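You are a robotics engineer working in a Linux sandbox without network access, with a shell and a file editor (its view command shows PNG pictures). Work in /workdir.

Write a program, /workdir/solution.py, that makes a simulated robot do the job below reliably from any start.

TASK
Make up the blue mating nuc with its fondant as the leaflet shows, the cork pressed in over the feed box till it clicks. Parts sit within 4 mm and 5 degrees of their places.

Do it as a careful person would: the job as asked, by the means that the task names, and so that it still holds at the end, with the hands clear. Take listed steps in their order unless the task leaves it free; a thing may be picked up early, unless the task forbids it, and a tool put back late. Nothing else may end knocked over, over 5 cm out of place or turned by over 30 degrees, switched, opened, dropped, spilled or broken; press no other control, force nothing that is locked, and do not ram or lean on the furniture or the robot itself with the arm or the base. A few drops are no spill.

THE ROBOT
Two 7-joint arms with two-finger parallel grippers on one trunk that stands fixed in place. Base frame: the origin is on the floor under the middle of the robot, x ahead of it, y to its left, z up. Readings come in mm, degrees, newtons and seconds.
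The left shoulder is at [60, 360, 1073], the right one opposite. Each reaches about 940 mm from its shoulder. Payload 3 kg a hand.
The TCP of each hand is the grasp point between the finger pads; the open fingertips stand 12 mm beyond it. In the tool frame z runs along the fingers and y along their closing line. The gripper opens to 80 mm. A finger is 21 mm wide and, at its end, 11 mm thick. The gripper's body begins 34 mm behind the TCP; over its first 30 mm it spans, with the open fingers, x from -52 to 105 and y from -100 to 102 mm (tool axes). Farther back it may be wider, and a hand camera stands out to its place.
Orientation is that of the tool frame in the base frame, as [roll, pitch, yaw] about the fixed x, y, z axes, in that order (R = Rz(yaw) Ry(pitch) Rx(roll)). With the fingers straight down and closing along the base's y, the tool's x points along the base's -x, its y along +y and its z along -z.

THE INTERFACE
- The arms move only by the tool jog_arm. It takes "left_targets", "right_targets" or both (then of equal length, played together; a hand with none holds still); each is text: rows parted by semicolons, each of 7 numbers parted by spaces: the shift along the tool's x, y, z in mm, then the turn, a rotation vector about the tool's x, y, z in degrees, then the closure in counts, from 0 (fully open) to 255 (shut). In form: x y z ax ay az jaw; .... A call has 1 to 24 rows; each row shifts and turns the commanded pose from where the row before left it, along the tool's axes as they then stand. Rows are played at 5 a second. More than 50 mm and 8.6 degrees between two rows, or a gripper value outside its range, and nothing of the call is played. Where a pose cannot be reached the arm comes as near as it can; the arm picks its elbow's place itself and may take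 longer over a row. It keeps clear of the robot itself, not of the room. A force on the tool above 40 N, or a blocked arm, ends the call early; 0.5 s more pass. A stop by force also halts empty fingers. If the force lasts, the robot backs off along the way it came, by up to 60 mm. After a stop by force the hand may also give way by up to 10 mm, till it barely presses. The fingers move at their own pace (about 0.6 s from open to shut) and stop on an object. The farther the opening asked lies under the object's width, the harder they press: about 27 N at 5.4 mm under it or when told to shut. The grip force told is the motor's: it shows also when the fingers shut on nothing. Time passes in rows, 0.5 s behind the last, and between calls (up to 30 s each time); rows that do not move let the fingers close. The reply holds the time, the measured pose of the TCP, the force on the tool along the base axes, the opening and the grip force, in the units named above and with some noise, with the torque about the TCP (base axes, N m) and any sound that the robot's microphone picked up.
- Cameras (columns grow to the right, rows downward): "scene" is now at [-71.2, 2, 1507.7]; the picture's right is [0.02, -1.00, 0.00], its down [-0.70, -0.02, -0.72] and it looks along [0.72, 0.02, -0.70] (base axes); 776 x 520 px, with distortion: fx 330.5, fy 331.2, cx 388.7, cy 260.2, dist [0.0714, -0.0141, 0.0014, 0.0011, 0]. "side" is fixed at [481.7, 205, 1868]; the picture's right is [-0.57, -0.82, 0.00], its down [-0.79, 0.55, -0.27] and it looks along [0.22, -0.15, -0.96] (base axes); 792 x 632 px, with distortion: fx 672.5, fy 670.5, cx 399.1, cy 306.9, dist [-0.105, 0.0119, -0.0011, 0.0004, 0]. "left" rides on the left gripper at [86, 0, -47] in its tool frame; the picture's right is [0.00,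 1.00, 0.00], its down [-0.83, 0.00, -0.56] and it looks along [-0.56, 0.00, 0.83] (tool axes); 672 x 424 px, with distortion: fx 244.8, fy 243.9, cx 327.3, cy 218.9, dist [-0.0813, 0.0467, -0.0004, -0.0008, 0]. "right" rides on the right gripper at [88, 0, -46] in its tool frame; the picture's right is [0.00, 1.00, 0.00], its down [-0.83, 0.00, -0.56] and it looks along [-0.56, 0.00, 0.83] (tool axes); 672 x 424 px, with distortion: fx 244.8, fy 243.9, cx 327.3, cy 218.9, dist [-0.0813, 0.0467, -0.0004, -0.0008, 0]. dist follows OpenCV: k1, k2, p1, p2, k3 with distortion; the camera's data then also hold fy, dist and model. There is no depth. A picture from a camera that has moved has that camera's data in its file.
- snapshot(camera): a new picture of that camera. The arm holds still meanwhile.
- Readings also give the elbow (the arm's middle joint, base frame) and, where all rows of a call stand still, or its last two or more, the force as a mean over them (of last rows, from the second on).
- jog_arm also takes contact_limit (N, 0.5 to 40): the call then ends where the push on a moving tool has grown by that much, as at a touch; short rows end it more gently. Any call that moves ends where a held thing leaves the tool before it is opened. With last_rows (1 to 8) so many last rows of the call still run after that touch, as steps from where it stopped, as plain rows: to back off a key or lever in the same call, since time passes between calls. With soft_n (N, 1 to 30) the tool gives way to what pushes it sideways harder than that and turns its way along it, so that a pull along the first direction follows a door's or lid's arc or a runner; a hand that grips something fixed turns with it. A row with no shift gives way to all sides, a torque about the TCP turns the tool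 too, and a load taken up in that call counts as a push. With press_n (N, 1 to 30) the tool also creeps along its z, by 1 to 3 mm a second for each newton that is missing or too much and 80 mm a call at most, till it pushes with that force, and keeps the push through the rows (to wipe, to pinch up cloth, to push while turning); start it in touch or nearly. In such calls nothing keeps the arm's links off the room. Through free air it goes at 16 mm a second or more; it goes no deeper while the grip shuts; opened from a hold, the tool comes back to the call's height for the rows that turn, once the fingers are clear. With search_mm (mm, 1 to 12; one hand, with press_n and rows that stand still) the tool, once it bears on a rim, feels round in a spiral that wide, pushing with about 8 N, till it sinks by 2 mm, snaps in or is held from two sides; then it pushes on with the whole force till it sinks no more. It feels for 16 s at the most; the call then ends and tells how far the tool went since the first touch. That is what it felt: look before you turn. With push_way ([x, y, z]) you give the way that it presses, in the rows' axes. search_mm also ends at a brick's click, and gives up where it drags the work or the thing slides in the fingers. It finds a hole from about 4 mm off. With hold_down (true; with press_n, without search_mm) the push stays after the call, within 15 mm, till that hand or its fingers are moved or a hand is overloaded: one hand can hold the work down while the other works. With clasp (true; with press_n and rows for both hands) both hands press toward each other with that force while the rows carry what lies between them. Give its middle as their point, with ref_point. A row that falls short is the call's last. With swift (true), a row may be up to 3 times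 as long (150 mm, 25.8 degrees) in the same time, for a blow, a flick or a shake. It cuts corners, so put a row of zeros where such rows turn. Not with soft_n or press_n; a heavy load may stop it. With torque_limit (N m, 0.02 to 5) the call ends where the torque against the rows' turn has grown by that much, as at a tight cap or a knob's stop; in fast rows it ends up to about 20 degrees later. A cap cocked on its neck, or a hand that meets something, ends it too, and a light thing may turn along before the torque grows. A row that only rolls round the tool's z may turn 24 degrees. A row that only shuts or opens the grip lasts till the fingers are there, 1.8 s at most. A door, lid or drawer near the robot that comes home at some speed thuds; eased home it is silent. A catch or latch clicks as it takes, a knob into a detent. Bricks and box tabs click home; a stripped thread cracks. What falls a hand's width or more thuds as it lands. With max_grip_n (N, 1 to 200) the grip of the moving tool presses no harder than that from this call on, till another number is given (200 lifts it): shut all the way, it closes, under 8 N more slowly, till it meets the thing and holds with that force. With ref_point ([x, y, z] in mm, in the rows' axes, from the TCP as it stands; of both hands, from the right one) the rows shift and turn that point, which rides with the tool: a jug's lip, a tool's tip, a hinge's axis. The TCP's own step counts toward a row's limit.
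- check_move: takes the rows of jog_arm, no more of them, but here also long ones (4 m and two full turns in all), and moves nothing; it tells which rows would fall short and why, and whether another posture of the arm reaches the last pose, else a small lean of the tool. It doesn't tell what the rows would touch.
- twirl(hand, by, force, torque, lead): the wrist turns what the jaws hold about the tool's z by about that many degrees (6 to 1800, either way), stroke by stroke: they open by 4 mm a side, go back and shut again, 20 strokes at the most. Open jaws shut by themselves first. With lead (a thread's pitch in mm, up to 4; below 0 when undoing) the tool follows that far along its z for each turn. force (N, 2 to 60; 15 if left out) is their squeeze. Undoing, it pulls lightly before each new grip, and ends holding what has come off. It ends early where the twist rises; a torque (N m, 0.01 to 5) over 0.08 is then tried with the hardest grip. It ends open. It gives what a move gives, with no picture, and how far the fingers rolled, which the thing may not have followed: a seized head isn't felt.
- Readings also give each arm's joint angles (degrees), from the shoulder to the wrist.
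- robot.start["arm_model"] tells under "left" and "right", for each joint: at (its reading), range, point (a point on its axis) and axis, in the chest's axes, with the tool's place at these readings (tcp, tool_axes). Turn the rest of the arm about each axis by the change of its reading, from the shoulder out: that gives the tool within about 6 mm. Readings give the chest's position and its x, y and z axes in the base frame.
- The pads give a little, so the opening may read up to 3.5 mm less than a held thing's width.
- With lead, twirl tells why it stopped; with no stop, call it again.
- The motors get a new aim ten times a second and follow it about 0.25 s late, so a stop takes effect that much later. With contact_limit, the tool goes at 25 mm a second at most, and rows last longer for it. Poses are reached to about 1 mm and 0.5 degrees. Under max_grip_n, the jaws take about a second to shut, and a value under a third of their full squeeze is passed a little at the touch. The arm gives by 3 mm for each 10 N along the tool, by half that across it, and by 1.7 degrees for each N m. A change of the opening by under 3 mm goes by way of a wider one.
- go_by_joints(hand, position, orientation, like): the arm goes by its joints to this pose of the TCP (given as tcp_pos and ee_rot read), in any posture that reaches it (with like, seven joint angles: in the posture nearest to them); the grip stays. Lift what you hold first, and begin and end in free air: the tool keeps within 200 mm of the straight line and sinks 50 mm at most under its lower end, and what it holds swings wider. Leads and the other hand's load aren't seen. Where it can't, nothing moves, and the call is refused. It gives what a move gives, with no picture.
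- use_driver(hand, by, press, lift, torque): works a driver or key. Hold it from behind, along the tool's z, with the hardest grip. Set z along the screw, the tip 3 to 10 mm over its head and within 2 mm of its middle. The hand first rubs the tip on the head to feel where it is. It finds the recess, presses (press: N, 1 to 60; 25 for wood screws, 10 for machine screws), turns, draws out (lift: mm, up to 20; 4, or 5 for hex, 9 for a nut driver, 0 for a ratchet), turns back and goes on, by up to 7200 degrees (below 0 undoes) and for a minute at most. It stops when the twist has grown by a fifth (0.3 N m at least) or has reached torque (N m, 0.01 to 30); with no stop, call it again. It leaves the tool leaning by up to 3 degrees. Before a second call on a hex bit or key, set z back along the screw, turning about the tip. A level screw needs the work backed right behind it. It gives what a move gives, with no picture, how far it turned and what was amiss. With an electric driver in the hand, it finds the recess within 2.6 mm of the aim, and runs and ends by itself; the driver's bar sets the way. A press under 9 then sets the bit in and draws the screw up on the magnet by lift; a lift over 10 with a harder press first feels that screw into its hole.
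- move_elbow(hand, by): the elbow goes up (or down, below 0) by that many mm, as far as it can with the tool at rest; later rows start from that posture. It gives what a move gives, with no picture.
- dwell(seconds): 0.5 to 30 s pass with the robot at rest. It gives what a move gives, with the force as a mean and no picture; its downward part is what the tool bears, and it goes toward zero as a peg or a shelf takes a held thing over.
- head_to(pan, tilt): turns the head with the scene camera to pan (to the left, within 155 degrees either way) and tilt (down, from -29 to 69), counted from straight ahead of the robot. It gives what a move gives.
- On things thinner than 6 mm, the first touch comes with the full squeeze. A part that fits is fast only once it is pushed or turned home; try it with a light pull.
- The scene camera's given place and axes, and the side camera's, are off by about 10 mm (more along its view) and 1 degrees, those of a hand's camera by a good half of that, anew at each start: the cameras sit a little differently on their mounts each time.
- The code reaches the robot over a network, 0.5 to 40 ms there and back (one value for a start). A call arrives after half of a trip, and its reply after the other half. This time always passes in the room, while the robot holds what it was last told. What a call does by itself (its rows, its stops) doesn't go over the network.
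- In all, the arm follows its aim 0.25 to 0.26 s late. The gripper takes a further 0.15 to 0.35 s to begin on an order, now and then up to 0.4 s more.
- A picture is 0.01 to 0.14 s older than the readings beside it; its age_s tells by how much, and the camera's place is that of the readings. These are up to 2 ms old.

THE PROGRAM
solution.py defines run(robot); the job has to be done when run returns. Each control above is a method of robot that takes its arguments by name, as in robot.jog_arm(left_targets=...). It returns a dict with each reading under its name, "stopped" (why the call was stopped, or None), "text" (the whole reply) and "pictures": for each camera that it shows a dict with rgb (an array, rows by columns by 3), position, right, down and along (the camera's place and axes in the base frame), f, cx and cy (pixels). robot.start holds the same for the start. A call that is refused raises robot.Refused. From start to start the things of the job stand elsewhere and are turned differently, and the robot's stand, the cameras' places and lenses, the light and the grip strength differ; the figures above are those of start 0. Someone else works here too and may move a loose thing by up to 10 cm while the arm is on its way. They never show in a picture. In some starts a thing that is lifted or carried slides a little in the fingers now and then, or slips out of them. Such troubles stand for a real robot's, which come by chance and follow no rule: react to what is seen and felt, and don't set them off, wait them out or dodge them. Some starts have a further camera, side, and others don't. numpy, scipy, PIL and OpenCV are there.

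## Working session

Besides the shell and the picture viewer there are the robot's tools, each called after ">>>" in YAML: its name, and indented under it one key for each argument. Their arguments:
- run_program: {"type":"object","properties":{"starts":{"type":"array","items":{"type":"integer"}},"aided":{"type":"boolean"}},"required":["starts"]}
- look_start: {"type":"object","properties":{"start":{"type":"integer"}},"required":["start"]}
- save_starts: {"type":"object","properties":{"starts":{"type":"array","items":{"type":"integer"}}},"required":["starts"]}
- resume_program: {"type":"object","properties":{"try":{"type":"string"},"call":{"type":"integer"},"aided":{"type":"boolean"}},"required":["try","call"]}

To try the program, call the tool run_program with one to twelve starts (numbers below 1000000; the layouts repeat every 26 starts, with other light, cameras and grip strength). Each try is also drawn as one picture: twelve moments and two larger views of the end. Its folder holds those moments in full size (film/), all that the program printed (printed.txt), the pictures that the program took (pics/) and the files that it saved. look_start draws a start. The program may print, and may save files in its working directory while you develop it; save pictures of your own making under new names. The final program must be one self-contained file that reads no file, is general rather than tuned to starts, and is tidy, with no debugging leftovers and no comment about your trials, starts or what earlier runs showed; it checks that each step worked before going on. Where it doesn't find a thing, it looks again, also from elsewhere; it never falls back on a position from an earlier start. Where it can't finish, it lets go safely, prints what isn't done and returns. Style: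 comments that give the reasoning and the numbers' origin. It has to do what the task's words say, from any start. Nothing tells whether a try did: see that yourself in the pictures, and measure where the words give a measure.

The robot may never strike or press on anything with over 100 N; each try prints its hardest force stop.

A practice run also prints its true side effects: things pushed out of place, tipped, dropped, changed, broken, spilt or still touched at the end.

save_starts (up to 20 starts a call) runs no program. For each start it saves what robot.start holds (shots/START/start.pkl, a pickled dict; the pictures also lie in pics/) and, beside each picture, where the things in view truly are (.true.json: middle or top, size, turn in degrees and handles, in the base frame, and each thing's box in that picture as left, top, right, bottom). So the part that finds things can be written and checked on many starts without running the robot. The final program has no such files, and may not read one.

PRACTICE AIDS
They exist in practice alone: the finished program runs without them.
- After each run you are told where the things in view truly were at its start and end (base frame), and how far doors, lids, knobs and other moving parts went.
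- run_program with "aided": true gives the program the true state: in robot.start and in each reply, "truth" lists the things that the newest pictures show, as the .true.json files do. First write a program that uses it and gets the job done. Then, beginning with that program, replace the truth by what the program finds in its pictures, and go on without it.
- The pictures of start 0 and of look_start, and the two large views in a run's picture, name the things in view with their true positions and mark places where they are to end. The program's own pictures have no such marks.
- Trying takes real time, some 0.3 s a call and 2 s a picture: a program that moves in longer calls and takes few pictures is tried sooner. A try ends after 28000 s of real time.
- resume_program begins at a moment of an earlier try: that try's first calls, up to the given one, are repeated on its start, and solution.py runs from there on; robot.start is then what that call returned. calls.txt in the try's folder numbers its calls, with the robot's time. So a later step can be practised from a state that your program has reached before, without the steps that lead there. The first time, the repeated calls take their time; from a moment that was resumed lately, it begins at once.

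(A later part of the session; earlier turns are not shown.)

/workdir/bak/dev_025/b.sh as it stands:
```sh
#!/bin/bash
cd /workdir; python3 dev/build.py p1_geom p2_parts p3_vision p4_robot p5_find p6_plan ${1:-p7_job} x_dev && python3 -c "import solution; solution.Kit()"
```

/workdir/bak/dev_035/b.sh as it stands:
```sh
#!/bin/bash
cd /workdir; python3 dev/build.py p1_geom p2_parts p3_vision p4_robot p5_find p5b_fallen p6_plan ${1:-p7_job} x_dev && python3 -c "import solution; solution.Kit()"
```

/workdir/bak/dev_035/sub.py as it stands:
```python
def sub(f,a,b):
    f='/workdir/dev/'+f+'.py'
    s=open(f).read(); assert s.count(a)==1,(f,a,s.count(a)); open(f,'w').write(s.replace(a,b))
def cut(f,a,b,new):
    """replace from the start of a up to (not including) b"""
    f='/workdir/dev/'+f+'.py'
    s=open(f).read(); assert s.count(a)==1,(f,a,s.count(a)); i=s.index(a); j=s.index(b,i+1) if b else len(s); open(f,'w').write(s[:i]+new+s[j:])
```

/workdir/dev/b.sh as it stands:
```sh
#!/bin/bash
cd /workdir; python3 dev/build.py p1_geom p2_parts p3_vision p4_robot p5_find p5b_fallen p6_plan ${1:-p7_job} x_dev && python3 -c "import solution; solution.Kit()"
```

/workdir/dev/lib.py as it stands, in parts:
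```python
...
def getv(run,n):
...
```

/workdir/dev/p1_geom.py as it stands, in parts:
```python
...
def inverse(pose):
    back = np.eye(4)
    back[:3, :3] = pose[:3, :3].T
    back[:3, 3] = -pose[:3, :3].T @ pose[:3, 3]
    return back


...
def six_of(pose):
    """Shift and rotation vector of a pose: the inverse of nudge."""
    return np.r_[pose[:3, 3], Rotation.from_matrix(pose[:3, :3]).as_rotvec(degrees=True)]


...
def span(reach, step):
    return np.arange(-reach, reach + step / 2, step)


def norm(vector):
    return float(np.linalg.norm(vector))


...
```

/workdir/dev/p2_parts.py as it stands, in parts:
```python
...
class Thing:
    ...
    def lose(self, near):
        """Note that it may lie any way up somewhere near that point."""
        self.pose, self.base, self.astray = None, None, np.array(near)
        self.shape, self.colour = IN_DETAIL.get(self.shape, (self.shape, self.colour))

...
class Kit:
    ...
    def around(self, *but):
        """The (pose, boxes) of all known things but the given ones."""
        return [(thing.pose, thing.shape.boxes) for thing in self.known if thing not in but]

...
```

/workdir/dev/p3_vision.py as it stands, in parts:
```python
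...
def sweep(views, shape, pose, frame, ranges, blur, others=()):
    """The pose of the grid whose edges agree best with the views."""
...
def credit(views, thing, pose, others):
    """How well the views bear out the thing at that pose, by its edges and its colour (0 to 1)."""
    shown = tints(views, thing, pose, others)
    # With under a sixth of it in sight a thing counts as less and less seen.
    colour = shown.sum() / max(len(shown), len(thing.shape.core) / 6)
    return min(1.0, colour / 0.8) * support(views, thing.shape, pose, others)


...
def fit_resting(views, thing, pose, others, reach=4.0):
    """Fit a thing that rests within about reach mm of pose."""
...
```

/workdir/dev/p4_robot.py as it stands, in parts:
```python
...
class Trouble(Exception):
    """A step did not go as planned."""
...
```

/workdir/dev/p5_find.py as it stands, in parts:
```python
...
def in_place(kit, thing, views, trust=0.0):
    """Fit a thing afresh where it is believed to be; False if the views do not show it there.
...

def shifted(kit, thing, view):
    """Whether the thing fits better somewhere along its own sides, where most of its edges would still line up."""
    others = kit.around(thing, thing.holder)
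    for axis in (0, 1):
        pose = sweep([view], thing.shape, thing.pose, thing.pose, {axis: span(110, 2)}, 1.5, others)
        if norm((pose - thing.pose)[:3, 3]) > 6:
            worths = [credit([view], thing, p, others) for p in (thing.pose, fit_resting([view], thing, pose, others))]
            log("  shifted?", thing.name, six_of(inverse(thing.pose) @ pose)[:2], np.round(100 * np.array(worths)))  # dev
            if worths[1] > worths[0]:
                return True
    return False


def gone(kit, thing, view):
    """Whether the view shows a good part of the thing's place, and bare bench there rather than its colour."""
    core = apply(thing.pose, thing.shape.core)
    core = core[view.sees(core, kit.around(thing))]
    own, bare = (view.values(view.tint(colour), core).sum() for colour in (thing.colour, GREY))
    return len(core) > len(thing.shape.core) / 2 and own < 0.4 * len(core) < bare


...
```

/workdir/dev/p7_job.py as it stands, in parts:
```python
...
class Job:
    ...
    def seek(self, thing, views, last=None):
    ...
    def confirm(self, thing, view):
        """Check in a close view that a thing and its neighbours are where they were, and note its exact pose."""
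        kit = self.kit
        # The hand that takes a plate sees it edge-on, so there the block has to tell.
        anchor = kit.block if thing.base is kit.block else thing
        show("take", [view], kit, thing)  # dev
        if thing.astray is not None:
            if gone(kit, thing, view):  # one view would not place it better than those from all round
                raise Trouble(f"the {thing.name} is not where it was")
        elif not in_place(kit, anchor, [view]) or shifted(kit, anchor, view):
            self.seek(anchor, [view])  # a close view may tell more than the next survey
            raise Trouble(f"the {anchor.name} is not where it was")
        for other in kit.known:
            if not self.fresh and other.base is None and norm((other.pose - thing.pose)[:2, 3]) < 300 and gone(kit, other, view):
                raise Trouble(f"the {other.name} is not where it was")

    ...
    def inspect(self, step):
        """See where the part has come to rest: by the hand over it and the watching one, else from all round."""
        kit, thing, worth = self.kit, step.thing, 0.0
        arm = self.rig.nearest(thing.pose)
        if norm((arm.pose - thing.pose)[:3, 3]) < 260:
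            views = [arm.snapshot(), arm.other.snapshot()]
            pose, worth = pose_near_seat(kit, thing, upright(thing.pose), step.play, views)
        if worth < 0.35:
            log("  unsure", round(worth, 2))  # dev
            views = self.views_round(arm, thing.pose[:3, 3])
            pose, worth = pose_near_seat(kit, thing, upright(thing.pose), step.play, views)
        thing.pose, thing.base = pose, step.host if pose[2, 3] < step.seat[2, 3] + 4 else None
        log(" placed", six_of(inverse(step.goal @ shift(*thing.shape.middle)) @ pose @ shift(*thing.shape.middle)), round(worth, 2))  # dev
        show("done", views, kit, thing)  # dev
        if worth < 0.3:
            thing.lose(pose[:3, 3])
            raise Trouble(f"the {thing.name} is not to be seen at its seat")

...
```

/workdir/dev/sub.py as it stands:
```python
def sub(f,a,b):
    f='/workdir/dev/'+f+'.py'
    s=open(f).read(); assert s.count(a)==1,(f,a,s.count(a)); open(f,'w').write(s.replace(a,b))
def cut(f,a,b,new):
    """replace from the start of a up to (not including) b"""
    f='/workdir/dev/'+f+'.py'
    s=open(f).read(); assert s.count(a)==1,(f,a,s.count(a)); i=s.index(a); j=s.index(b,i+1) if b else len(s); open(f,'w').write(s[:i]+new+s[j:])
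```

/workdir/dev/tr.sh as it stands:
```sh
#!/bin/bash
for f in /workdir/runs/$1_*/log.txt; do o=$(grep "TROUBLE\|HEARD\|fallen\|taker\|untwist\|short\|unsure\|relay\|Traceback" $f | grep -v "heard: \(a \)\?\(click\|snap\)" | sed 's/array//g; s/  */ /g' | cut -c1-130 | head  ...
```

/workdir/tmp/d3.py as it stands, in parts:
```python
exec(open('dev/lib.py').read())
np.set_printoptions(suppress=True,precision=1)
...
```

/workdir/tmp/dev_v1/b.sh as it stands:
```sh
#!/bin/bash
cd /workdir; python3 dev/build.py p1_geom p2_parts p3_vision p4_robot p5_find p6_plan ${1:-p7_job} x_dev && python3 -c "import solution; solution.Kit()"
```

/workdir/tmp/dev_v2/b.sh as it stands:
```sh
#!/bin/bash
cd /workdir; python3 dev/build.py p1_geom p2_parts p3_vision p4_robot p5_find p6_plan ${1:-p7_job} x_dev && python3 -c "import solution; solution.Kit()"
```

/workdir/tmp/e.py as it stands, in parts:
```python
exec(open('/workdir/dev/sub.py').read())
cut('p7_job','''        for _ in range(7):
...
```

View /workdir/tmp/a.png

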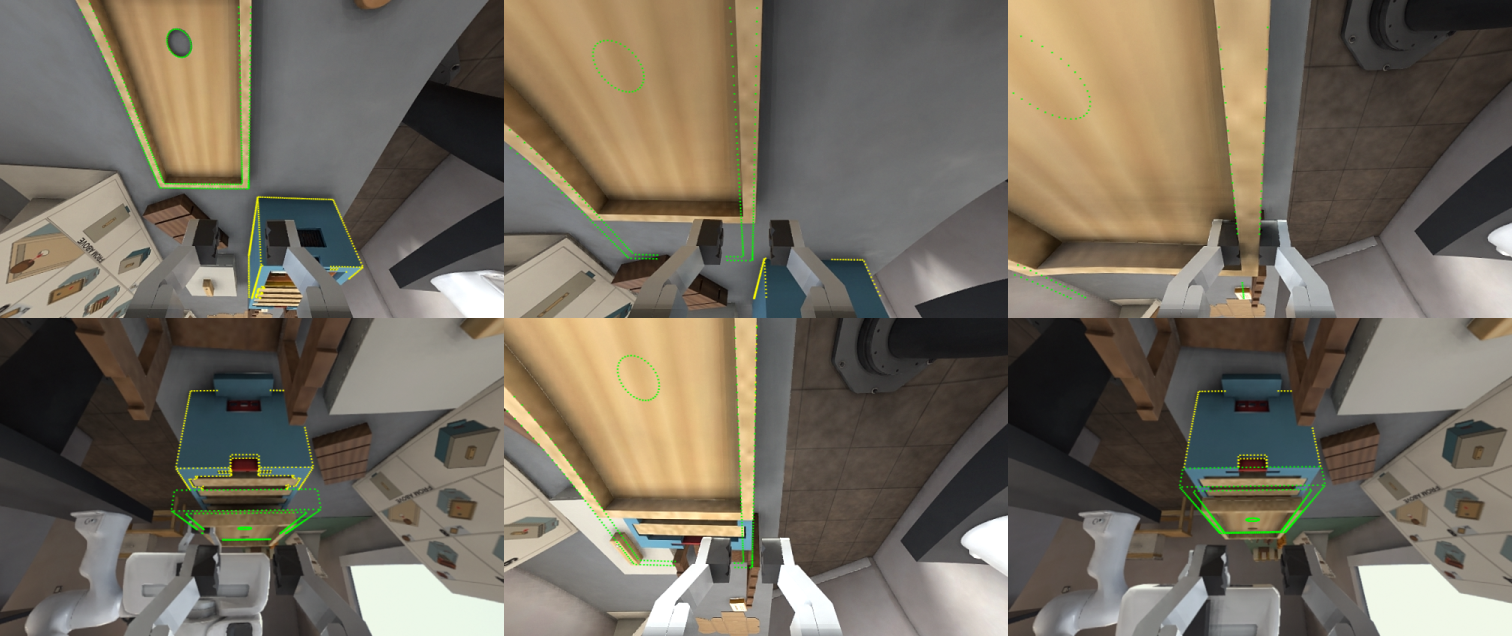

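```bash
cd /workdir; export OMP_NUM_THREADS=1; python3 - <<'EOF'
exec(open('/workdir/dev/sub.py').read())
cut('p5_find','def shifted(kit, thing, view):','def gone(','''def shifted(kit, thing, views):
    """Whether the thing fits better somewhere along its own sides, where most of its edges would still line up."""
    others = kit.around(thing, thing.holder)
    for axis in np.argsort(np.abs(thing.pose[2, :3]))[:2]:  # the two that lie level
        pose = sweep(views, thing.shape, thing.pose, thing.pose, {axis: span(110, 2)}, 1.5, others)
        if norm((pose - thing.pose)[:3, 3]) > 6:
            here, there = (credit(views, thing, fit_resting(views, thing, start, others), others) for start in (thing.pose, pose))
            log("  shifted?", thing.name, six_of(inverse(thing.pose) @ pose)[:3], round(here, 2), round(there, 2))  # dev
            if there > here + 0.05:
                return True
    return False


''')
EOF
cat > tmp/d9.py <<'EOF'
exec(open('dev/lib.py').read())
import re
np.set_printoptions(suppress=True,precision=1)
out=[]
log=lambda *a: out.append(' '.join(map(str,a)))
for f in sorted(glob.glob('runs/02[6-9]_*/log.txt')+glob.glob('runs/03[0-6]_*/log.txt')):
    run=f.split('/')[1]
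    for n in sorted(int(x.split('/v')[1][:3]) for x in glob.glob(f'runs/{run}/v*_fallen.pkl')):
        for m in (n+1,n+2):
            if glob.glob(f'runs/{run}/v{m:03d}_take.pkl'):
                V,kit,th=getv(run,m); p=th.pose; th.lose(p[:3,3]); th.pose=p; out.clear()
                ok=in_place(kit,th,V,99); s=shifted(kit,th,V)
                if not ok or s or len(out)>1 or float(out[0].split()[-1])<0.6: print(run[:3],run[9:],m,'up%.0f'%(p[2,2]*100),ok,s,'gone',gone(kit,th,V[0]),re.sub(' +',' ',' |'.join(out)))
                else: print('.',end='')
EOF
python3 tmp/d9.py
```

```text
...................032 151 56 up100 True False gone False  see cork [1.9 0.8 0. ] 0.59
...........032 155 16 up-0 True False gone False  see comb frame [ 0. -0.9 0. ] 0.5
.032 155 34 up100 True False gone False  see cork [-0.9 -0. 0. ] 0.52
...................032 161 20 up100 False True gone True  see feed box [4.2 4.1 0.4] 0.04 | shifted? feed box [ -0. -30. 0.] 0.04 0.04 | shifted? feed box [-52. -0. 0.] 0.04 0.36
...032 161 32 up1 True False gone False  see fondant block [ 0. -0.5 -0. ] 0.56
......032 163 23 up0 True False gone False  see fondant block [ 0. 0.2 -0. ] 0.53
032 163 24 up0 True False gone False  see fondant block [-0. 0.6 -0. ] 0.55
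.......................033 155 43 up-100 True False gone False  see cork [ 0.4 0. -0. ] 0.58
.............033 161 30 up-100 True False gone False  see cork [-0.2 0.8 0. ] 0.59
...........036 166 58 up100 True True gone False  see inner cover [ 3.7 -1.7 -0.2] 0.41 | shifted? inner cover [76. 0. 0.] 0.41 0.9
....
```

```bash
cd /workdir; export OMP_NUM_THREADS=1; python3 - <<'EOF'
exec(open('/workdir/dev/sub.py').read())
cut('p7_job','''        if thing.astray is not None:
            if gone(kit, thing, view):''','''        for other in kit.known:''','''        # One view does not place a fallen part better than those from all round did.
        if not in_place(kit, anchor, [view], 0 if thing.astray is None else 3) or shifted(kit, anchor, [view]):
            if thing.astray is None and not thing.placed:
                self.seek(anchor, [view])  # a close view may tell more than the next survey
            raise Trouble(f"the {anchor.name} is not where it was")
''')
sub('p7_job','''        if worth < 0.3:
            thing.lose''','''        # No rim guides the cover, so it could lie anywhere along the nuc.
        if worth < 0.3 or (thing is kit.cover and shifted(kit, thing, views)):
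            thing.lose''')
EOF
cat > tmp/d10.py <<'EOF'
exec(open('dev/lib.py').read())
import re,collections
np.set_printoptions(suppress=True,precision=2)
out=[]
log=lambda *a: out.append(' '.join(map(str,a)))
H=collections.defaultdict(list);P=collections.defaultdict(list)
for f in sorted(glob.glob('runs/025_*/log.txt')+glob.glob('runs/03[456]_*/log.txt')):
    run=f.split('/')[1]; L=open(f).read().split('\n')
    for i,l in enumerate(L):
        if l.startswith('STEP'): name=l.split()[1]
        if l.startswith(' held'): H[name].append(float(l.split()[-1]))
        if l.startswith(' placed'):
            P[name].append(float(l.split()[-1]))
            if name=='inner':
                m=int(L[i+1].split('v')[1][:-1]); V,kit,th=getv(run,m); out.clear(); t=time.time()
                s=shifted(kit,th,V)
                if s or out: print(run,m,s,out,'%.1fs'%(time.time()-t))
for n in H: print(n,'held',np.percentile(H[n],[0,3,10,50]),'placed',np.percentile(P[n],[0,3,10,50]))
EOF
python3 tmp/d10.py; sed -n '/^STEP queen/,/^STEP feed/p' runs/036_start170/log.txt | grep -v "^  at\|fits\|found\|elbow" | cut -c1-170 | head -12;  sed -n '/part slipped/,/^STEP inner/p' runs/036_start170/log.txt | grep -v "^  at\|fits\|found\|elbow" | sed 's/array//g; s/  */ /g' | cut -c1-150 | head -40
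```

```text
STEP queen excluder t 171.3
 plan left [839.3 -26.5 842.4  -0.  -30.  -22. ] open 19 price 5.8
   [v14]
  see slotted block [0.6 0.  0.3] 0.88
   [v15]
  see slotted block [ 0.  -0.7  0. ] 0.87
  STOP left row 6 (left hand): the force on the tool changed by as much [839.2 -27.  866.6] goal [840.3 -24.8 843.7] [0.5, -0.1, 0.5]
TROUBLE queen excluder the fingers met something t 182.7
   [v16]
 plan right [817.5 -16.8 841.9   0.   35.  157.7] open 19 price 6.0
   [v17]
  see slotted block [-0.5  0.9  0. ] 0.9
TROUBLE comb frame the part slipped out t 431.4
 [v43]
 fallen (([622.2, 180.2, 780. ]), ([-10.3, 2.9, -99.4])) 0.78
 fallen (([683.4, 216.9, 866.4]), ([-99.6, -0.1, -8.9])) 0.98
 [v44]
 plan left [751.6 251.8 876.6 -5.1 -0.1 -7.1] open 26.0 price 11.9
 [v45]
 [v46]
 grip 8.9 10.0 29.1 [1.6, 0.1, -0.5]
 taker right [ 665.2 -5.2 1090.8 40.8 -19.4 14.3] price 14.3
 held [ 0.5 0.2 -0.6 0.1 0. -0.1] 0.96
 [v47]
 taker right [ 664.5 -3.8 1089.4 40.7 -19.1 14.4] price 14.3
 grip 19.3 20 29.9 [-0.3, -0.4, -0.3]
 untwist 540.8 [ -1. -13. 1. 129. 0. 64. -0.]
 held [ 0.3 0.1 -0.2 0.6 -0.3 -0.1] 0.91
 see nuc [ 0. -0.2 -0. ] 0.93
 [v48]
 down 17.1 [-0.3 0.4 17.4] [0.4, -0.5, 0.2] 19.3
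 placed [-0.4 -0.2 0.1 -0. 0.1 -0. ] 0.99
 [v49]
STEP comb frame t 566.1
 plan left [628.5 147.2 856. 0. 0. -6.4] open 36 price 3.9
 [v50]
 see comb frame [ 0.6 -0. -0.1] 1.0
 [v51]
 see comb frame [ 0.1 -0.1 -0.1] 0.95
 grip 19.4 20 29.7 [0.1, 0.0, 0.4]
 held [-0.1 0.1 0.2 -0. -0.2 0. ] 0.87
 see nuc [ 0.1 0.2 -0. ] 0.92
 [v52]
 down 15.6 [-0.3 -0.2 15.8] [0.0, 0.2, -0.2] 19.4
 placed [ 0.5 0.2 -0. -0.1 0. 0. ] 0.98
 [v53]
STEP comb frame t 599.0
 plan left [649.7 257.8 856. 0. 0. -7.1] open 36 price 13.1
 [v54]
 see comb frame [ 4.2 4.2 -5. ] 0.0
TROUBLE comb frame the comb frame is not where it was t 602.5
 [v55]Traceback (most recent call last):
  File "/workdir/tmp/d10.py", line 15, in <module>
    m=int(L[i+1].split('v')[1][:-1]); V,kit,th=getv(run,m); out.clear(); t=time.time()
                                               ~~~~^^^^^^^
  File "<string>", line 5, in getv
IndexError: list index out of range
```

```bash
cd /workdir; export OMP_NUM_THREADS=1; sed -i "s/            if name=='inner':/            if name=='inner' and glob.glob(f'runs\/{run}\/v*pkl'):/" tmp/d10.py; python3 tmp/d10.py; df -h /workdir | tail -1
```

```text
/dev/vda        252G  9.6G   72G  12% /Traceback (most recent call last):
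  File "/workdir/tmp/d10.py", line 15, in <module>
    m=int(L[i+1].split('v')[1][:-1]); V,kit,th=getv(run,m); out.clear(); t=time.time()
                                               ~~~~^^^^^^^
  File "<string>", line 5, in getv
IndexError: list index out of range
```

```bash
cd /workdir; export OMP_NUM_THREADS=1; sed -i "s/                m=int(L\[i+1\].split('v')\[1\]\[:-1\]); V,kit/                m=int(L[i+1].split('v')[1][:-1])\n                if not glob.glob(f'runs\/{run}\/v{m:03d}_*'): print('missing',run,m); continue\n                V,kit/" tmp/d10.py; python3 tmp/d10.py 2>&1 | awk '/^missing/{m++; if(m>2) next} {print}' | cut -c1-200
```

```text
missing 025_start149 51
missing 025_start149 57
036_start166 60 True ['  shifted? inner cover [84. -0.  0.] 0.54 0.94'] 0.3s
036_start166 63 False ['  shifted? inner cover [ -0. -42.   0.] 0.0 0.0'] 0.4s
entrance held [0.76 0.76 0.78 0.9 ] placed [0.43 0.47 0.48 0.53]
vent held [0.26 0.39 0.5  0.86] placed [0.53 0.57 0.63 0.89]
queen held [0.47 0.61 0.72 0.92] placed [0.5  0.5  0.53 0.7 ]
feed held [0.66 0.68 0.7  0.83] placed [0.54 0.58 0.59 0.79]
fondant held [0.57 0.6  0.64 0.74] placed [0.6  0.67 0.74 0.82]
comb held [0.42 0.58 0.77 0.87] placed [0.82 0.94 0.96 0.98]
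inner held [0.5  0.78 0.81 0.9 ] placed [0.   0.84 0.89 0.95]
cork held [0.41 0.41 0.42 0.55] placed [0.55 0.64 0.7  0.84]
roof held [0.44 0.54 0.74 0.89] placed [0.69 0.85 0.91 0.98]
```

```bash
cd /workdir; bash dev/b.sh; python3 -c "import ast;ast.parse(open('solution.py').read())"; grep -n "shifted(" solution.py
```

```text
1108:def shifted(kit, thing, views):
1712:        if not in_place(kit, anchor, [view], 0 if thing.astray is None else 3) or shifted(kit, anchor, [view]):
1988:        if worth < 0.3 or (thing is kit.cover and shifted(kit, thing, views)):
```

>>> run_program:
  starts: [178,179,180,181,182,183,184,185,186,187,188,189]

```text
start 178: the program ran to its end; ended at 679 s after 422 calls; force stops 0; side effects: none; picture: runs/037_start178/film.png
truly, at the start (base frame, mm): mating nuc middle [639.0, 161.0, 800.0], turned -97.0 degrees; comb frame middle [673.0, 514.0, 811.0], turned -88.0 degrees; comb frame middle [674.0, 469.0, 811.0], turned -88.0 degrees; comb frame middle [675.0, 424.0, 811.0], turned -88.0 degrees; comb frame middle [677.0, 379.0, 811.0], turned -88.0 degrees; entrance gate middle [811.0, 160.0, 801.0], turned -94.0 degrees; queen excluder middle [807.0, 105.0, 799.0], turned -94.0 degrees; vent screen middle [804.0, 50.0, 780.0], turned -94.0 degrees; feed box middle [634.0, -72.0, 790.0], turned -95.0 degrees; fondant block middle [704.0, -302.0, 783.0], turned 12.0 degrees; fondant block middle [594.0, -155.0, 783.0], turned -96.0 degrees; inner cover middle [845.0, -149.0, 750.0], turned 98.0 degrees; nuc roof middle [949.0, 472.0, 769.0], turned 107.0 degrees; cork middle [609.0, -240.0, 750.0], turned 51.0 degrees; frame stand middle [675.0, 446.0, 796.0], turned -88.0 degrees; slotted block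 middle [807.0, 103.0, 753.0], turned -94.0 degrees
truly, at the end (base frame, mm): mating nuc middle [639.0, 160.0, 800.0], turned -97.0 degrees; comb frame middle [636.0, 136.0, 812.0], turned -97.0 degrees; comb frame middle [640.0, 169.0, 812.0], turned -97.0 degrees; comb frame middle [644.0, 202.0, 812.0], turned -97.0 degrees; comb frame middle [649.0, 234.0, 812.0], turned -97.0 degrees; entrance gate middle [651.0, 261.0, 803.0], turned -97.0 degrees; queen excluder middle [634.0, 116.0, 805.0], turned -97.0 degrees; vent screen middle [624.0, 35.0, 824.0], turned 83.0 degrees; feed box middle [629.0, 78.0, 802.0], turned -96.0 degrees; fondant block middle [654.0, 78.0, 799.0], turned 84.0 degrees; fondant block middle [606.0, 81.0, 799.0], turned -97.0 degrees; inner cover middle [637.0, 148.0, 870.0], turned -97.0 degrees; nuc roof middle [638.0, 149.0, 880.0], turned 83.0 degrees; comb honey pack middle [655.0, 820.0, 749.0], turned -85.0 degrees; frame stand middle [675.0, 446.0, 796.0], turned -88.0 degrees; brown gift box right inner wall middle [690.0, 953.0, 741.0], turned to -0.0 degrees (shut 90.0, open 0.0)
truly, parts that move: brown gift box right inner wall turns from 90 (shut) to 0 (open) degrees: -0 at the start, -0 to -0 on the way, -0 at the end
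The nuc is made up.

start 179: the program ran to its end; ended at 615 s after 374 calls; force stops 0; side effects: none; picture: runs/037_start179/film.png
truly, at the start (base frame, mm): mating nuc middle [645.0, -32.0, 800.0], turned -92.0 degrees; comb frame middle [651.0, 291.0, 811.0], turned -86.0 degrees; comb frame middle [654.0, 246.0, 811.0], turned -86.0 degrees; comb frame middle [658.0, 202.0, 811.0], turned -86.0 degrees; comb frame middle [661.0, 157.0, 811.0], turned -86.0 degrees; entrance gate middle [841.0, -1.0, 801.0], turned -104.0 degrees; queen excluder middle [828.0, -54.0, 799.0], turned -104.0 degrees; vent screen middle [815.0, -108.0, 780.0], turned -104.0 degrees; feed box middle [616.0, -255.0, 790.0], turned 25.0 degrees; fondant block middle [728.0, -304.0, 783.0], turned 29.0 degrees; fondant block middle [611.0, -384.0, 783.0], turned -44.0 degrees; inner cover middle [852.0, -376.0, 750.0], turned 92.0 degrees; nuc roof middle [845.0, 216.0, 769.0], turned -83.0 degrees; cork middle [723.0, -519.0, 750.0], turned -19.0 degrees; frame stand middle [656.0, 224.0, 796.0], turned -86.0 degrees; slotted block middle [828.0, -56.0, 753.0], turned -104.0 degrees
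truly, at the end (base frame, mm): mating nuc middle [646.0, -33.0, 800.0], turned -92.0 degrees; comb frame middle [647.0, -24.0, 812.0], turned 88.0 degrees; comb frame middle [646.0, -56.0, 812.0], turned 88.0 degrees; comb frame middle [648.0, 10.0, 812.0], turned 88.0 degrees; comb frame middle [648.0, 42.0, 812.0], turned 88.0 degrees; entrance gate middle [649.0, 69.0, 803.0], turned 88.0 degrees; queen excluder middle [644.0, -77.0, 805.0], turned -92.0 degrees; vent screen middle [643.0, -158.0, 824.0], turned -92.0 degrees; feed box middle [644.0, -115.0, 802.0], turned 88.0 degrees; fondant block middle [619.0, -114.0, 799.0], turned 88.0 degrees; fondant block middle [666.0, -115.0, 799.0], turned 88.0 degrees; inner cover middle [645.0, -46.0, 870.0], turned -92.0 degrees; nuc roof middle [646.0, -46.0, 880.0], turned -92.0 degrees; cork middle [643.0, -116.0, 869.0], turned -131.0 degrees; comb honey pack middle [655.0, 620.0, 749.0], turned -85.0 degrees; brown gift box right inner wall middle [690.0, 753.0, 741.0], turned to -0.0 degrees (shut 90.0, open 0.0)
truly, parts that move: brown gift box right inner wall turns from 90 (shut) to 0 (open) degrees: -0 at the start, -0 to -0 on the way, -0 at the end
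The nuc is made up.

start 180: the program ran to its end; ended at 647 s after 403 calls; force stops 0; side effects: none; picture: runs/037_start180/film.png
truly, at the start (base frame, mm): mating nuc middle [625.0, 152.0, 800.0], turned -91.0 degrees; comb frame middle [634.0, 500.0, 811.0], turned -79.0 degrees; comb frame middle [642.0, 455.0, 811.0], turned -79.0 degrees; comb frame middle [651.0, 411.0, 811.0], turned -79.0 degrees; comb frame middle [660.0, 367.0, 811.0], turned -79.0 degrees; entrance gate middle [801.0, 144.0, 801.0], turned -93.0 degrees; queen excluder middle [798.0, 89.0, 799.0], turned -93.0 degrees; vent screen middle [795.0, 34.0, 780.0], turned -93.0 degrees; feed box middle [654.0, -56.0, 790.0], turned -81.0 degrees; fondant block middle [592.0, -172.0, 783.0], turned 40.0 degrees; fondant block middle [684.0, -154.0, 783.0], turned 18.0 degrees; inner cover middle [840.0, -176.0, 750.0], turned 71.0 degrees; nuc roof middle [868.0, 328.0, 769.0], turned -87.0 degrees; cork middle [670.0, -226.0, 750.0], turned -2.0 degrees; frame stand middle [647.0, 433.0, 796.0], turned -79.0 degrees
truly, at the end (base frame, mm): mating nuc middle [624.0, 151.0, 800.0], turned -91.0 degrees; comb frame middle [623.0, 127.0, 812.0], turned -91.0 degrees; comb frame middle [624.0, 160.0, 812.0], turned -91.0 degrees; comb frame middle [624.0, 193.0, 812.0], turned -91.0 degrees; comb frame middle [625.0, 226.0, 812.0], turned -91.0 degrees; entrance gate middle [626.0, 253.0, 803.0], turned -91.0 degrees; queen excluder middle [623.0, 107.0, 805.0], turned -91.0 degrees; vent screen middle [623.0, 25.0, 824.0], turned -91.0 degrees; feed box middle [623.0, 70.0, 802.0], turned 90.0 degrees; fondant block middle [599.0, 70.0, 799.0], turned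 89.0 degrees; fondant block middle [647.0, 71.0, 799.0], turned 90.0 degrees; inner cover middle [624.0, 139.0, 870.0], turned -91.0 degrees; nuc roof middle [624.0, 139.0, 880.0], turned -91.0 degrees; cork middle [623.0, 69.0, 869.0], turned -23.0 degrees; comb honey pack middle [655.0, 820.0, 749.0], turned -85.0 degrees; frame stand middle [647.0, 433.0, 796.0], turned -79.0 degrees
The nuc is made up.

start 181: the program ran to its end; ended at 658 s after 401 calls; force stops 0; side effects: none; picture: runs/037_start181/film.png
truly, at the start (base frame, mm): mating nuc middle [632.0, 57.0, 800.0], turned -87.0 degrees; comb frame middle [625.0, 411.0, 811.0], turned -93.0 degrees; comb frame middle [623.0, 366.0, 811.0], turned -93.0 degrees; comb frame middle [620.0, 321.0, 811.0], turned -93.0 degrees; comb frame middle [618.0, 277.0, 811.0], turned -93.0 degrees; entrance gate middle [828.0, 93.0, 801.0], turned -68.0 degrees; queen excluder middle [848.0, 42.0, 799.0], turned -68.0 degrees; vent screen middle [869.0, -10.0, 780.0], turned -68.0 degrees; feed box middle [677.0, -416.0, 790.0], turned -145.0 degrees; fondant block middle [600.0, -279.0, 783.0], turned -34.0 degrees; fondant block middle [686.0, -263.0, 783.0], turned 89.0 degrees; inner cover middle [843.0, -214.0, 750.0], turned -82.0 degrees; nuc roof middle [820.0, 314.0, 769.0], turned -90.0 degrees; cork middle [686.0, -150.0, 750.0], turned -13.0 degrees; frame stand middle [622.0, 344.0, 796.0], turned -93.0 degrees; slotted block middle [849.0, 40.0, 753.0], turned -68.0 degrees
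truly, at the end (base frame, mm): mating nuc middle [633.0, 57.0, 800.0], turned -86.0 degrees; comb frame middle [629.0, 99.0, 812.0], turned -86.0 degrees; comb frame middle [627.0, 132.0, 812.0], turned -86.0 degrees; comb frame middle [633.0, 66.0, 812.0], turned 94.0 degrees; comb frame middle [635.0, 33.0, 812.0], turned 94.0 degrees; entrance gate middle [626.0, 159.0, 803.0], turned 94.0 degrees; queen excluder middle [636.0, 13.0, 805.0], turned -87.0 degrees; vent screen middle [641.0, -68.0, 824.0], turned -86.0 degrees; feed box middle [638.0, -23.0, 802.0], turned -86.0 degrees; fondant block middle [614.0, -25.0, 799.0], turned 93.0 degrees; fondant block middle [662.0, -22.0, 799.0], turned 94.0 degrees; inner cover middle [633.0, 44.0, 870.0], turned -86.0 degrees; nuc roof middle [632.0, 45.0, 880.0], turned -87.0 degrees; cork middle [638.0, -26.0, 869.0], turned -85.0 degrees; comb honey pack middle [655.0, 720.0, 749.0], turned -85.0 degrees; brown gift box right inner wall middle [690.0, 853.0, 741.0], turned to -0.0 degrees (shut 90.0, open 0.0)
truly, parts that move: brown gift box right inner wall turns from 90 (shut) to 0 (open) degrees: -0 at the start, -0 to -0 on the way, -0 at the end
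The nuc is made up.

start 182: the program ran to its end; ended at 666 s after 400 calls; force stops 0; side effects: none; picture: runs/037_start182/film.png
truly, at the start (base frame, mm): mating nuc middle [648.0, 25.0, 800.0], turned -92.0 degrees; comb frame middle [653.0, 388.0, 811.0], turned -87.0 degrees; comb frame middle [655.0, 343.0, 811.0], turned -87.0 degrees; comb frame middle [657.0, 298.0, 811.0], turned -87.0 degrees; comb frame middle [660.0, 253.0, 811.0], turned -87.0 degrees; entrance gate middle [815.0, 87.0, 801.0], turned -80.0 degrees; queen excluder middle [825.0, 33.0, 799.0], turned -80.0 degrees; vent screen middle [834.0, -22.0, 780.0], turned -80.0 degrees; feed box middle [609.0, -191.0, 790.0], turned -92.0 degrees; fondant block middle [618.0, -368.0, 783.0], turned -164.0 degrees; fondant block middle [645.0, -286.0, 783.0], turned -120.0 degrees; inner cover middle [868.0, -251.0, 750.0], turned 96.0 degrees; nuc roof middle [858.0, 320.0, 769.0], turned 87.0 degrees; cork middle [703.0, -150.0, 750.0], turned -82.0 degrees; frame stand middle [656.0, 320.0, 796.0], turned -87.0 degrees
truly, at the end (base frame, mm): mating nuc middle [648.0, 25.0, 800.0], turned -92.0 degrees; comb frame middle [650.0, 100.0, 812.0], turned -92.0 degrees; comb frame middle [649.0, 67.0, 812.0], turned 88.0 degrees; comb frame middle [649.0, 34.0, 812.0], turned 88.0 degrees; comb frame middle [648.0, 1.0, 812.0], turned 88.0 degrees; entrance gate middle [651.0, 127.0, 803.0], turned -92.0 degrees; queen excluder middle [646.0, -20.0, 805.0], turned -92.0 degrees; vent screen middle [643.0, -101.0, 824.0], turned 88.0 degrees; feed box middle [645.0, -57.0, 802.0], turned 88.0 degrees; fondant block middle [669.0, -57.0, 799.0], turned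 -92.0 degrees; fondant block middle [620.0, -56.0, 799.0], turned -92.0 degrees; inner cover middle [648.0, 12.0, 870.0], turned -92.0 degrees; nuc roof middle [647.0, 12.0, 880.0], turned 88.0 degrees; cork middle [646.0, -58.0, 869.0], turned 7.0 degrees; comb honey pack middle [655.0, 720.0, 749.0], turned -85.0 degrees; brown gift box right inner wall middle [690.0, 853.0, 741.0], turned to -0.0 degrees (shut 90.0, open 0.0)
truly, parts that move: brown gift box right inner wall turns from 90 (shut) to 0 (open) degrees: -0 at the start, -0 to -0 on the way, -0 at the end
The nuc is made up.

start 183: the program ran to its end; ended at 811 s after 467 calls; force stops 0; side effects: none; picture: runs/037_start183/film.png
truly, at the start (base frame, mm): mating nuc middle [644.0, 18.0, 800.0], turned -99.0 degrees; comb frame middle [630.0, 403.0, 811.0], turned -83.0 degrees; comb frame middle [635.0, 358.0, 811.0], turned -83.0 degrees; comb frame middle [641.0, 314.0, 811.0], turned -83.0 degrees; comb frame middle [647.0, 269.0, 811.0], turned -83.0 degrees; entrance gate middle [828.0, 118.0, 801.0], turned -87.0 degrees; queen excluder middle [830.0, 63.0, 799.0], turned -87.0 degrees; vent screen middle [833.0, 8.0, 780.0], turned -87.0 degrees; feed box middle [716.0, -277.0, 790.0], turned 15.0 degrees; fondant block middle [774.0, -409.0, 783.0], turned -121.0 degrees; fondant block middle [704.0, -171.0, 783.0], turned 179.0 degrees; inner cover middle [889.0, -185.0, 750.0], turned -84.0 degrees; nuc roof middle [860.0, 364.0, 769.0], turned -75.0 degrees; cork middle [609.0, -236.0, 750.0], turned -169.0 degrees; frame stand middle [638.0, 336.0, 796.0], turned -83.0 degrees
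truly, at the end (base frame, mm): mating nuc middle [645.0, 18.0, 800.0], turned -99.0 degrees; comb frame middle [651.0, 59.0, 812.0], turned 82.0 degrees; comb frame middle [656.0, 93.0, 812.0], turned 81.0 degrees; comb frame middle [647.0, 27.0, 812.0], turned 81.0 degrees; comb frame middle [641.0, -5.0, 812.0], turned 81.0 degrees; entrance gate middle [660.0, 120.0, 803.0], turned 81.0 degrees; queen excluder middle [639.0, -25.0, 805.0], turned -98.0 degrees; vent screen middle [627.0, -106.0, 824.0], turned -99.0 degrees; feed box middle [633.0, -63.0, 802.0], turned 81.0 degrees; fondant block middle [611.0, -59.0, 799.0], turned -99.0 degrees; fondant block middle [658.0, -66.0, 799.0], turned 82.0 degrees; inner cover middle [643.0, 6.0, 870.0], turned -99.0 degrees; nuc roof middle [643.0, 6.0, 880.0], turned -99.0 degrees; cork middle [632.0, -63.0, 869.0], turned -58.0 degrees; comb honey pack middle [655.0, 720.0, 749.0], turned -85.0 degrees; brown gift box right inner wall middle [690.0, 853.0, 741.0], turned to -0.0 degrees (shut 90.0, open 0.0)
truly, parts that move: brown gift box right inner wall turns from 90 (shut) to 0 (open) degrees: -0 at the start, -0 to -0 on the way, -0 at the end
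The nuc is made up.

start 184: the program ran to its end; ended at 607 s after 379 calls; force stops 0; side effects: none; picture: runs/037_start184/film.png
truly, at the start (base frame, mm): mating nuc middle [645.0, -66.0, 800.0], turned -92.0 degrees; comb frame middle [649.0, 288.0, 811.0], turned -91.0 degrees; comb frame middle [648.0, 243.0, 811.0], turned -91.0 degrees; comb frame middle [647.0, 198.0, 811.0], turned -91.0 degrees; comb frame middle [646.0, 153.0, 811.0], turned -91.0 degrees; entrance gate middle [839.0, -8.0, 801.0], turned -62.0 degrees; queen excluder middle [865.0, -56.0, 799.0], turned -62.0 degrees; vent screen middle [891.0, -106.0, 780.0], turned -62.0 degrees; feed box middle [648.0, -268.0, 790.0], turned -75.0 degrees; fondant block middle [623.0, -356.0, 783.0], turned 179.0 degrees; fondant block middle [642.0, -445.0, 783.0], turned -180.0 degrees; inner cover middle [840.0, -372.0, 750.0], turned -99.0 degrees; nuc roof middle [822.0, 296.0, 769.0], turned 93.0 degrees; cork middle [593.0, -512.0, 750.0], turned -120.0 degrees; frame stand middle [647.0, 221.0, 796.0], turned -91.0 degrees
truly, at the end (base frame, mm): mating nuc middle [646.0, -66.0, 800.0], turned -92.0 degrees; comb frame middle [645.0, -57.0, 812.0], turned 88.0 degrees; comb frame middle [645.0, -90.0, 812.0], turned 88.0 degrees; comb frame middle [648.0, 9.0, 812.0], turned -92.0 degrees; comb frame middle [647.0, -24.0, 812.0], turned 88.0 degrees; entrance gate middle [649.0, 35.0, 803.0], turned -92.0 degrees; queen excluder middle [645.0, -110.0, 805.0], turned 88.0 degrees; vent screen middle [640.0, -192.0, 824.0], turned -92.0 degrees; feed box middle [643.0, -149.0, 802.0], turned 88.0 degrees; fondant block middle [666.0, -147.0, 799.0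], turned -92.0 degrees; fondant block middle [619.0, -147.0, 799.0], turned -92.0 degrees; inner cover middle [645.0, -77.0, 870.0], turned -92.0 degrees; nuc roof middle [644.0, -79.0, 880.0], turned 88.0 degrees; cork middle [642.0, -147.0, 869.0], turned 128.0 degrees; comb honey pack middle [655.0, 620.0, 749.0], turned -85.0 degrees; brown gift box right inner wall middle [690.0, 753.0, 741.0], turned to -0.0 degrees (shut 90.0, open 0.0)
truly, parts that move: brown gift box right inner wall turns from 90 (shut) to 0 (open) degrees: -0 at the start, -0 to -0 on the way, -0 at the end
The nuc is made up.

start 185: the program ran to its end; ended at 684 s after 420 calls; force stops 0; side effects: none; picture: runs/037_start185/film.png
truly, at the start (base frame, mm): mating nuc middle [676.0, -74.0, 800.0], turned -94.0 degrees; comb frame middle [642.0, 325.0, 811.0], turned -83.0 degrees; comb frame middle [648.0, 280.0, 811.0], turned -83.0 degrees; comb frame middle [653.0, 236.0, 811.0], turned -83.0 degrees; comb frame middle [659.0, 191.0, 811.0], turned -83.0 degrees; entrance gate middle [837.0, 24.0, 801.0], turned -90.0 degrees; queen excluder middle [836.0, -31.0, 799.0], turned -90.0 degrees; vent screen middle [836.0, -87.0, 780.0], turned -90.0 degrees; feed box middle [629.0, -281.0, 790.0], turned 96.0 degrees; fondant block middle [595.0, -371.0, 783.0], turned -24.0 degrees; fondant block middle [629.0, -546.0, 783.0], turned -45.0 degrees; inner cover middle [843.0, -437.0, 750.0], turned -4.0 degrees; nuc roof middle [829.0, 291.0, 769.0], turned 89.0 degrees; cork middle [605.0, -455.0, 750.0], turned 57.0 degrees; frame stand middle [651.0, 258.0, 796.0], turned -83.0 degrees
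truly, at the end (base frame, mm): mating nuc middle [678.0, -75.0, 800.0], turned -94.0 degrees; comb frame middle [681.0, -33.0, 812.0], turned 86.0 degrees; comb frame middle [679.0, -65.0, 812.0], turned 86.0 degrees; comb frame middle [678.0, -99.0, 812.0], turned 87.0 degrees; comb frame middle [684.0, 0.0, 812.0], turned 87.0 degrees; entrance gate middle [685.0, 27.0, 803.0], turned -94.0 degrees; queen excluder middle [676.0, -118.0, 805.0], turned -94.0 degrees; vent screen middle [669.0, -201.0, 824.0], turned 86.0 degrees; feed box middle [674.0, -155.0, 802.0], turned 86.0 degrees; fondant block middle [650.0, -154.0, 799.0], turned -93.0 degrees; fondant block middle [697.0, -158.0, 799.0], turned 86.0 degrees; inner cover middle [677.0, -87.0, 870.0], turned -94.0 degrees; nuc roof middle [677.0, -86.0, 880.0], turned 86.0 degrees; cork middle [672.0, -157.0, 869.0], turned -57.0 degrees; comb honey pack middle [655.0, 620.0, 749.0], turned -85.0 degrees; brown gift box right inner wall middle [690.0, 753.0, 741.0], turned to -0.0 degrees (shut 90.0, open 0.0)
truly, parts that move: brown gift box right inner wall turns from 90 (shut) to 0 (open) degrees: -0 at the start, -0 to -0 on the way, -0 at the end
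The nuc is made up.

start 186: the program ran to its end; ended at 613 s after 386 calls; force stops 0; side effects: none; picture: runs/037_start186/film.png
truly, at the start (base frame, mm): mating nuc middle [636.0, 104.0, 800.0], turned -87.0 degrees; comb frame middle [634.0, 461.0, 811.0], turned -82.0 degrees; comb frame middle [640.0, 416.0, 811.0], turned -82.0 degrees; comb frame middle [646.0, 372.0, 811.0], turned -82.0 degrees; comb frame middle [652.0, 327.0, 811.0], turned -82.0 degrees; entrance gate middle [813.0, 153.0, 801.0], turned -83.0 degrees; queen excluder middle [819.0, 98.0, 799.0], turned -83.0 degrees; vent screen middle [826.0, 43.0, 780.0], turned -83.0 degrees; feed box middle [693.0, -112.0, 790.0], turned 81.0 degrees; fondant block middle [644.0, -288.0, 783.0], turned -85.0 degrees; fondant block middle [730.0, -208.0, 783.0], turned -39.0 degrees; inner cover middle [902.0, -148.0, 750.0], turned 92.0 degrees; nuc roof middle [875.0, 364.0, 769.0], turned -97.0 degrees; cork middle [752.0, -308.0, 750.0], turned -99.0 degrees; frame stand middle [643.0, 394.0, 796.0], turned -82.0 degrees; slotted block middle [820.0, 96.0, 753.0], turned -83.0 degrees
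truly, at the end (base frame, mm): mating nuc middle [636.0, 103.0, 800.0], turned -87.0 degrees; comb frame middle [636.0, 79.0, 812.0], turned 94.0 degrees; comb frame middle [633.0, 146.0, 812.0], turned -87.0 degrees; comb frame middle [631.0, 178.0, 812.0], turned -87.0 degrees; comb frame middle [635.0, 112.0, 812.0], turned -87.0 degrees; entrance gate middle [629.0, 205.0, 803.0], turned -87.0 degrees; queen excluder middle [638.0, 59.0, 805.0], turned -86.0 degrees; vent screen middle [643.0, -23.0, 824.0], turned -87.0 degrees; feed box middle [641.0, 21.0, 802.0], turned 93.0 degrees; fondant block middle [616.0, 22.0, 799.0], turned -87.0 degrees; fondant block middle [664.0, 24.0, 799.0], turned 94.0 degrees; inner cover middle [637.0, 92.0, 870.0], turned -87.0 degrees; nuc roof middle [637.0, 92.0, 880.0], turned -86.0 degrees; cork middle [641.0, 22.0, 869.0], turned 155.0 degrees; comb honey pack middle [655.0, 770.0, 749.0], turned -85.0 degrees; frame stand middle [643.0, 394.0, 796.0], turned -82.0 degrees
The nuc is made up.

start 187: the program ran to its end; ended at 593 s after 379 calls; force stops 0; side effects: none; picture: runs/037_start187/film.png
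truly, at the start (base frame, mm): mating nuc middle [638.0, -58.0, 800.0], turned -88.0 degrees; comb frame middle [666.0, 276.0, 811.0], turned -95.0 degrees; comb frame middle [662.0, 231.0, 811.0], turned -95.0 degrees; comb frame middle [658.0, 186.0, 811.0], turned -95.0 degrees; comb frame middle [653.0, 142.0, 811.0], turned -95.0 degrees; entrance gate middle [861.0, -9.0, 801.0], turned -81.0 degrees; queen excluder middle [870.0, -64.0, 799.0], turned -81.0 degrees; vent screen middle [879.0, -119.0, 780.0], turned -81.0 degrees; feed box middle [612.0, -350.0, 790.0], turned 173.0 degrees; fondant block middle [702.0, -247.0, 783.0], turned 72.0 degrees; fondant block middle [654.0, -472.0, 783.0], turned -83.0 degrees; inner cover middle [857.0, -339.0, 750.0], turned -91.0 degrees; nuc roof middle [839.0, 194.0, 769.0], turned -92.0 degrees; cork middle [735.0, -419.0, 750.0], turned 38.0 degrees; frame stand middle [660.0, 209.0, 796.0], turned -95.0 degrees
truly, at the end (base frame, mm): mating nuc middle [638.0, -58.0, 800.0], turned -88.0 degrees; comb frame middle [638.0, -82.0, 812.0], turned 92.0 degrees; comb frame middle [637.0, -48.0, 812.0], turned -88.0 degrees; comb frame middle [635.0, 17.0, 812.0], turned 92.0 degrees; comb frame middle [636.0, -16.0, 812.0], turned -88.0 degrees; entrance gate middle [634.0, 45.0, 803.0], turned -88.0 degrees; queen excluder middle [640.0, -101.0, 805.0], turned -88.0 degrees; vent screen middle [641.0, -183.0, 824.0], turned -88.0 degrees; feed box middle [640.0, -140.0, 802.0], turned -88.0 degrees; fondant block middle [616.0, -140.0, 799.0], turned 92.0 degrees; fondant block middle [664.0, -137.0, 799.0], turned 92.0 degrees; inner cover middle [638.0, -70.0, 870.0], turned -88.0 degrees; nuc roof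 middle [638.0, -71.0, 880.0], turned -88.0 degrees; cork middle [641.0, -140.0, 869.0], turned 11.0 degrees; comb honey pack middle [655.0, 620.0, 749.0], turned -85.0 degrees; brown gift box right inner wall middle [690.0, 753.0, 741.0], turned to -0.0 degrees (shut 90.0, open 0.0)
truly, parts that move: brown gift box right inner wall turns from 90 (shut) to 0 (open) degrees: -0 at the start, -0 to -0 on the way, -0 at the end
The nuc is made up.

start 188: the program ran to its end; ended at 653 s after 428 calls; force stops 0; side effects: none; picture: runs/037_start188/film.png
truly, at the start (base frame, mm): mating nuc middle [632.0, -59.0, 800.0], turned -91.0 degrees; comb frame middle [621.0, 301.0, 811.0], turned -81.0 degrees; comb frame middle [629.0, 257.0, 811.0], turned -81.0 degrees; comb frame middle [636.0, 212.0, 811.0], turned -81.0 degrees; comb frame middle [643.0, 168.0, 811.0], turned -81.0 degrees; entrance gate middle [805.0, -34.0, 801.0], turned -87.0 degrees; queen excluder middle [807.0, -89.0, 799.0], turned -87.0 degrees; vent screen middle [810.0, -145.0, 780.0], turned -87.0 degrees; feed box middle [658.0, -256.0, 790.0], turned -76.0 degrees; fondant block middle [557.0, -288.0, 783.0], turned 89.0 degrees; fondant block middle [709.0, -356.0, 783.0], turned -147.0 degrees; inner cover middle [851.0, -429.0, 750.0], turned 90.0 degrees; nuc roof middle [889.0, 169.0, 769.0], turned 81.0 degrees; cork middle [623.0, -491.0, 750.0], turned 117.0 degrees; frame stand middle [632.0, 235.0, 796.0], turned -81.0 degrees; slotted block middle [807.0, -91.0, 753.0], turned -87.0 degrees
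truly, at the end (base frame, mm): mating nuc middle [633.0, -60.0, 800.0], turned -90.0 degrees; comb frame middle [633.0, -51.0, 812.0], turned 90.0 degrees; comb frame middle [632.0, -84.0, 812.0], turned 90.0 degrees; comb frame middle [634.0, -18.0, 812.0], turned 90.0 degrees; comb frame middle [633.0, 15.0, 812.0], turned 90.0 degrees; entrance gate middle [633.0, 42.0, 803.0], turned -90.0 degrees; queen excluder middle [634.0, -104.0, 805.0], turned -90.0 degrees; vent screen middle [633.0, -186.0, 824.0], turned -90.0 degrees; feed box middle [633.0, -141.0, 802.0], turned -91.0 degrees; fondant block middle [657.0, -142.0, 799.0], turned 90.0 degrees; fondant block middle [609.0, -141.0, 799.0], turned -89.0 degrees; inner cover middle [633.0, -72.0, 870.0], turned -91.0 degrees; nuc roof middle [633.0, -72.0, 880.0], turned 89.0 degrees; cork middle [633.0, -142.0, 869.0], turned -24.0 degrees; comb honey pack middle [655.0, 620.0, 749.0], turned -85.0 degrees; brown gift box right inner wall middle [690.0, 753.0, 741.0], turned to -0.0 degrees (shut 90.0, open 0.0)
truly, parts that move: brown gift box right inner wall turns from 90 (shut) to 0 (open) degrees: -0 at the start, -0 to -0 on the way, -0 at the end
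The nuc is made up.

start 189: the program ran to its end; ended at 598 s after 372 calls; force stops 0; side effects: none; picture: runs/037_start189/film.png
truly, at the start (base frame, mm): mating nuc middle [654.0, 39.0, 800.0], turned -92.0 degrees; comb frame middle [668.0, 424.0, 811.0], turned -92.0 degrees; comb frame middle [667.0, 379.0, 811.0], turned -92.0 degrees; comb frame middle [665.0, 334.0, 811.0], turned -92.0 degrees; comb frame middle [663.0, 289.0, 811.0], turned -92.0 degrees; entrance gate middle [834.0, 33.0, 801.0], turned -71.0 degrees; queen excluder middle [852.0, -20.0, 799.0], turned -71.0 degrees; vent screen middle [871.0, -72.0, 780.0], turned -71.0 degrees; feed box middle [628.0, -155.0, 790.0], turned -87.0 degrees; fondant block middle [667.0, -250.0, 783.0], turned -162.0 degrees; fondant block middle [650.0, -325.0, 783.0], turned -70.0 degrees; inner cover middle [839.0, -295.0, 750.0], turned -110.0 degrees; nuc roof middle [855.0, 308.0, 769.0], turned -92.0 degrees; cork middle [632.0, -399.0, 750.0], turned 81.0 degrees; frame stand middle [666.0, 356.0, 796.0], turned -92.0 degrees
truly, at the end (base frame, mm): mating nuc middle [654.0, 39.0, 800.0], turned -92.0 degrees; comb frame middle [657.0, 81.0, 812.0], turned 88.0 degrees; comb frame middle [657.0, 113.0, 812.0], turned -92.0 degrees; comb frame middle [655.0, 48.0, 812.0], turned -92.0 degrees; comb frame middle [654.0, 15.0, 812.0], turned 87.0 degrees; entrance gate middle [659.0, 141.0, 803.0], turned -93.0 degrees; queen excluder middle [652.0, -4.0, 805.0], turned -92.0 degrees; vent screen middle [649.0, -87.0, 824.0], turned -92.0 degrees; feed box middle [651.0, -42.0, 802.0], turned -92.0 degrees; fondant block middle [628.0, -41.0, 799.0],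 turned -92.0 degrees; fondant block middle [675.0, -44.0, 799.0], turned 89.0 degrees; inner cover middle [654.0, 27.0, 870.0], turned -93.0 degrees; nuc roof middle [655.0, 27.0, 880.0], turned -93.0 degrees; cork middle [650.0, -43.0, 869.0], turned 148.0 degrees; comb honey pack middle [655.0, 720.0, 749.0], turned -85.0 degrees; brown gift box right inner wall middle [690.0, 853.0, 741.0], turned to -0.0 degrees (shut 90.0, open 0.0)
truly, parts that move: brown gift box right inner wall turns from 90 (shut) to 0 (open) degrees: -0 at the start, -0 to -0 on the way, -0 at the end
The nuc is made up.
```

```bash
cd /workdir; dev/tr.sh 037
```

```text
== /workdir/runs/037_start180/log.txt
 relay [ 850. -250. 740. 0. 0. 90.]
TROUBLE roof the fingers missed it t 589.9
== /workdir/runs/037_start181/log.txt
TROUBLE cork the cork is not where it was t 550.0
== /workdir/runs/037_start183/log.txt
TROUBLE inner cover the part slipped out t 553.2
 fallen (([ 811.1, -165.9, 750.8]), ([ 0.1, -0.2, 100. ])) 0.93
 fallen (([ 811.2, -166. , 750.6]), ([ 0.1, 0.2, 100. ])) 0.94
TROUBLE roof the part slipped out t 714.2
 fallen (([869.6, 366.2, 768. ]), ([ -0.1, -0.4, 100. ])) 0.85
 fallen (([869.9, 365.5, 768.6]), ([ 0.1, -0.2, 100. ])) 0.88
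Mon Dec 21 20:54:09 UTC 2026
```

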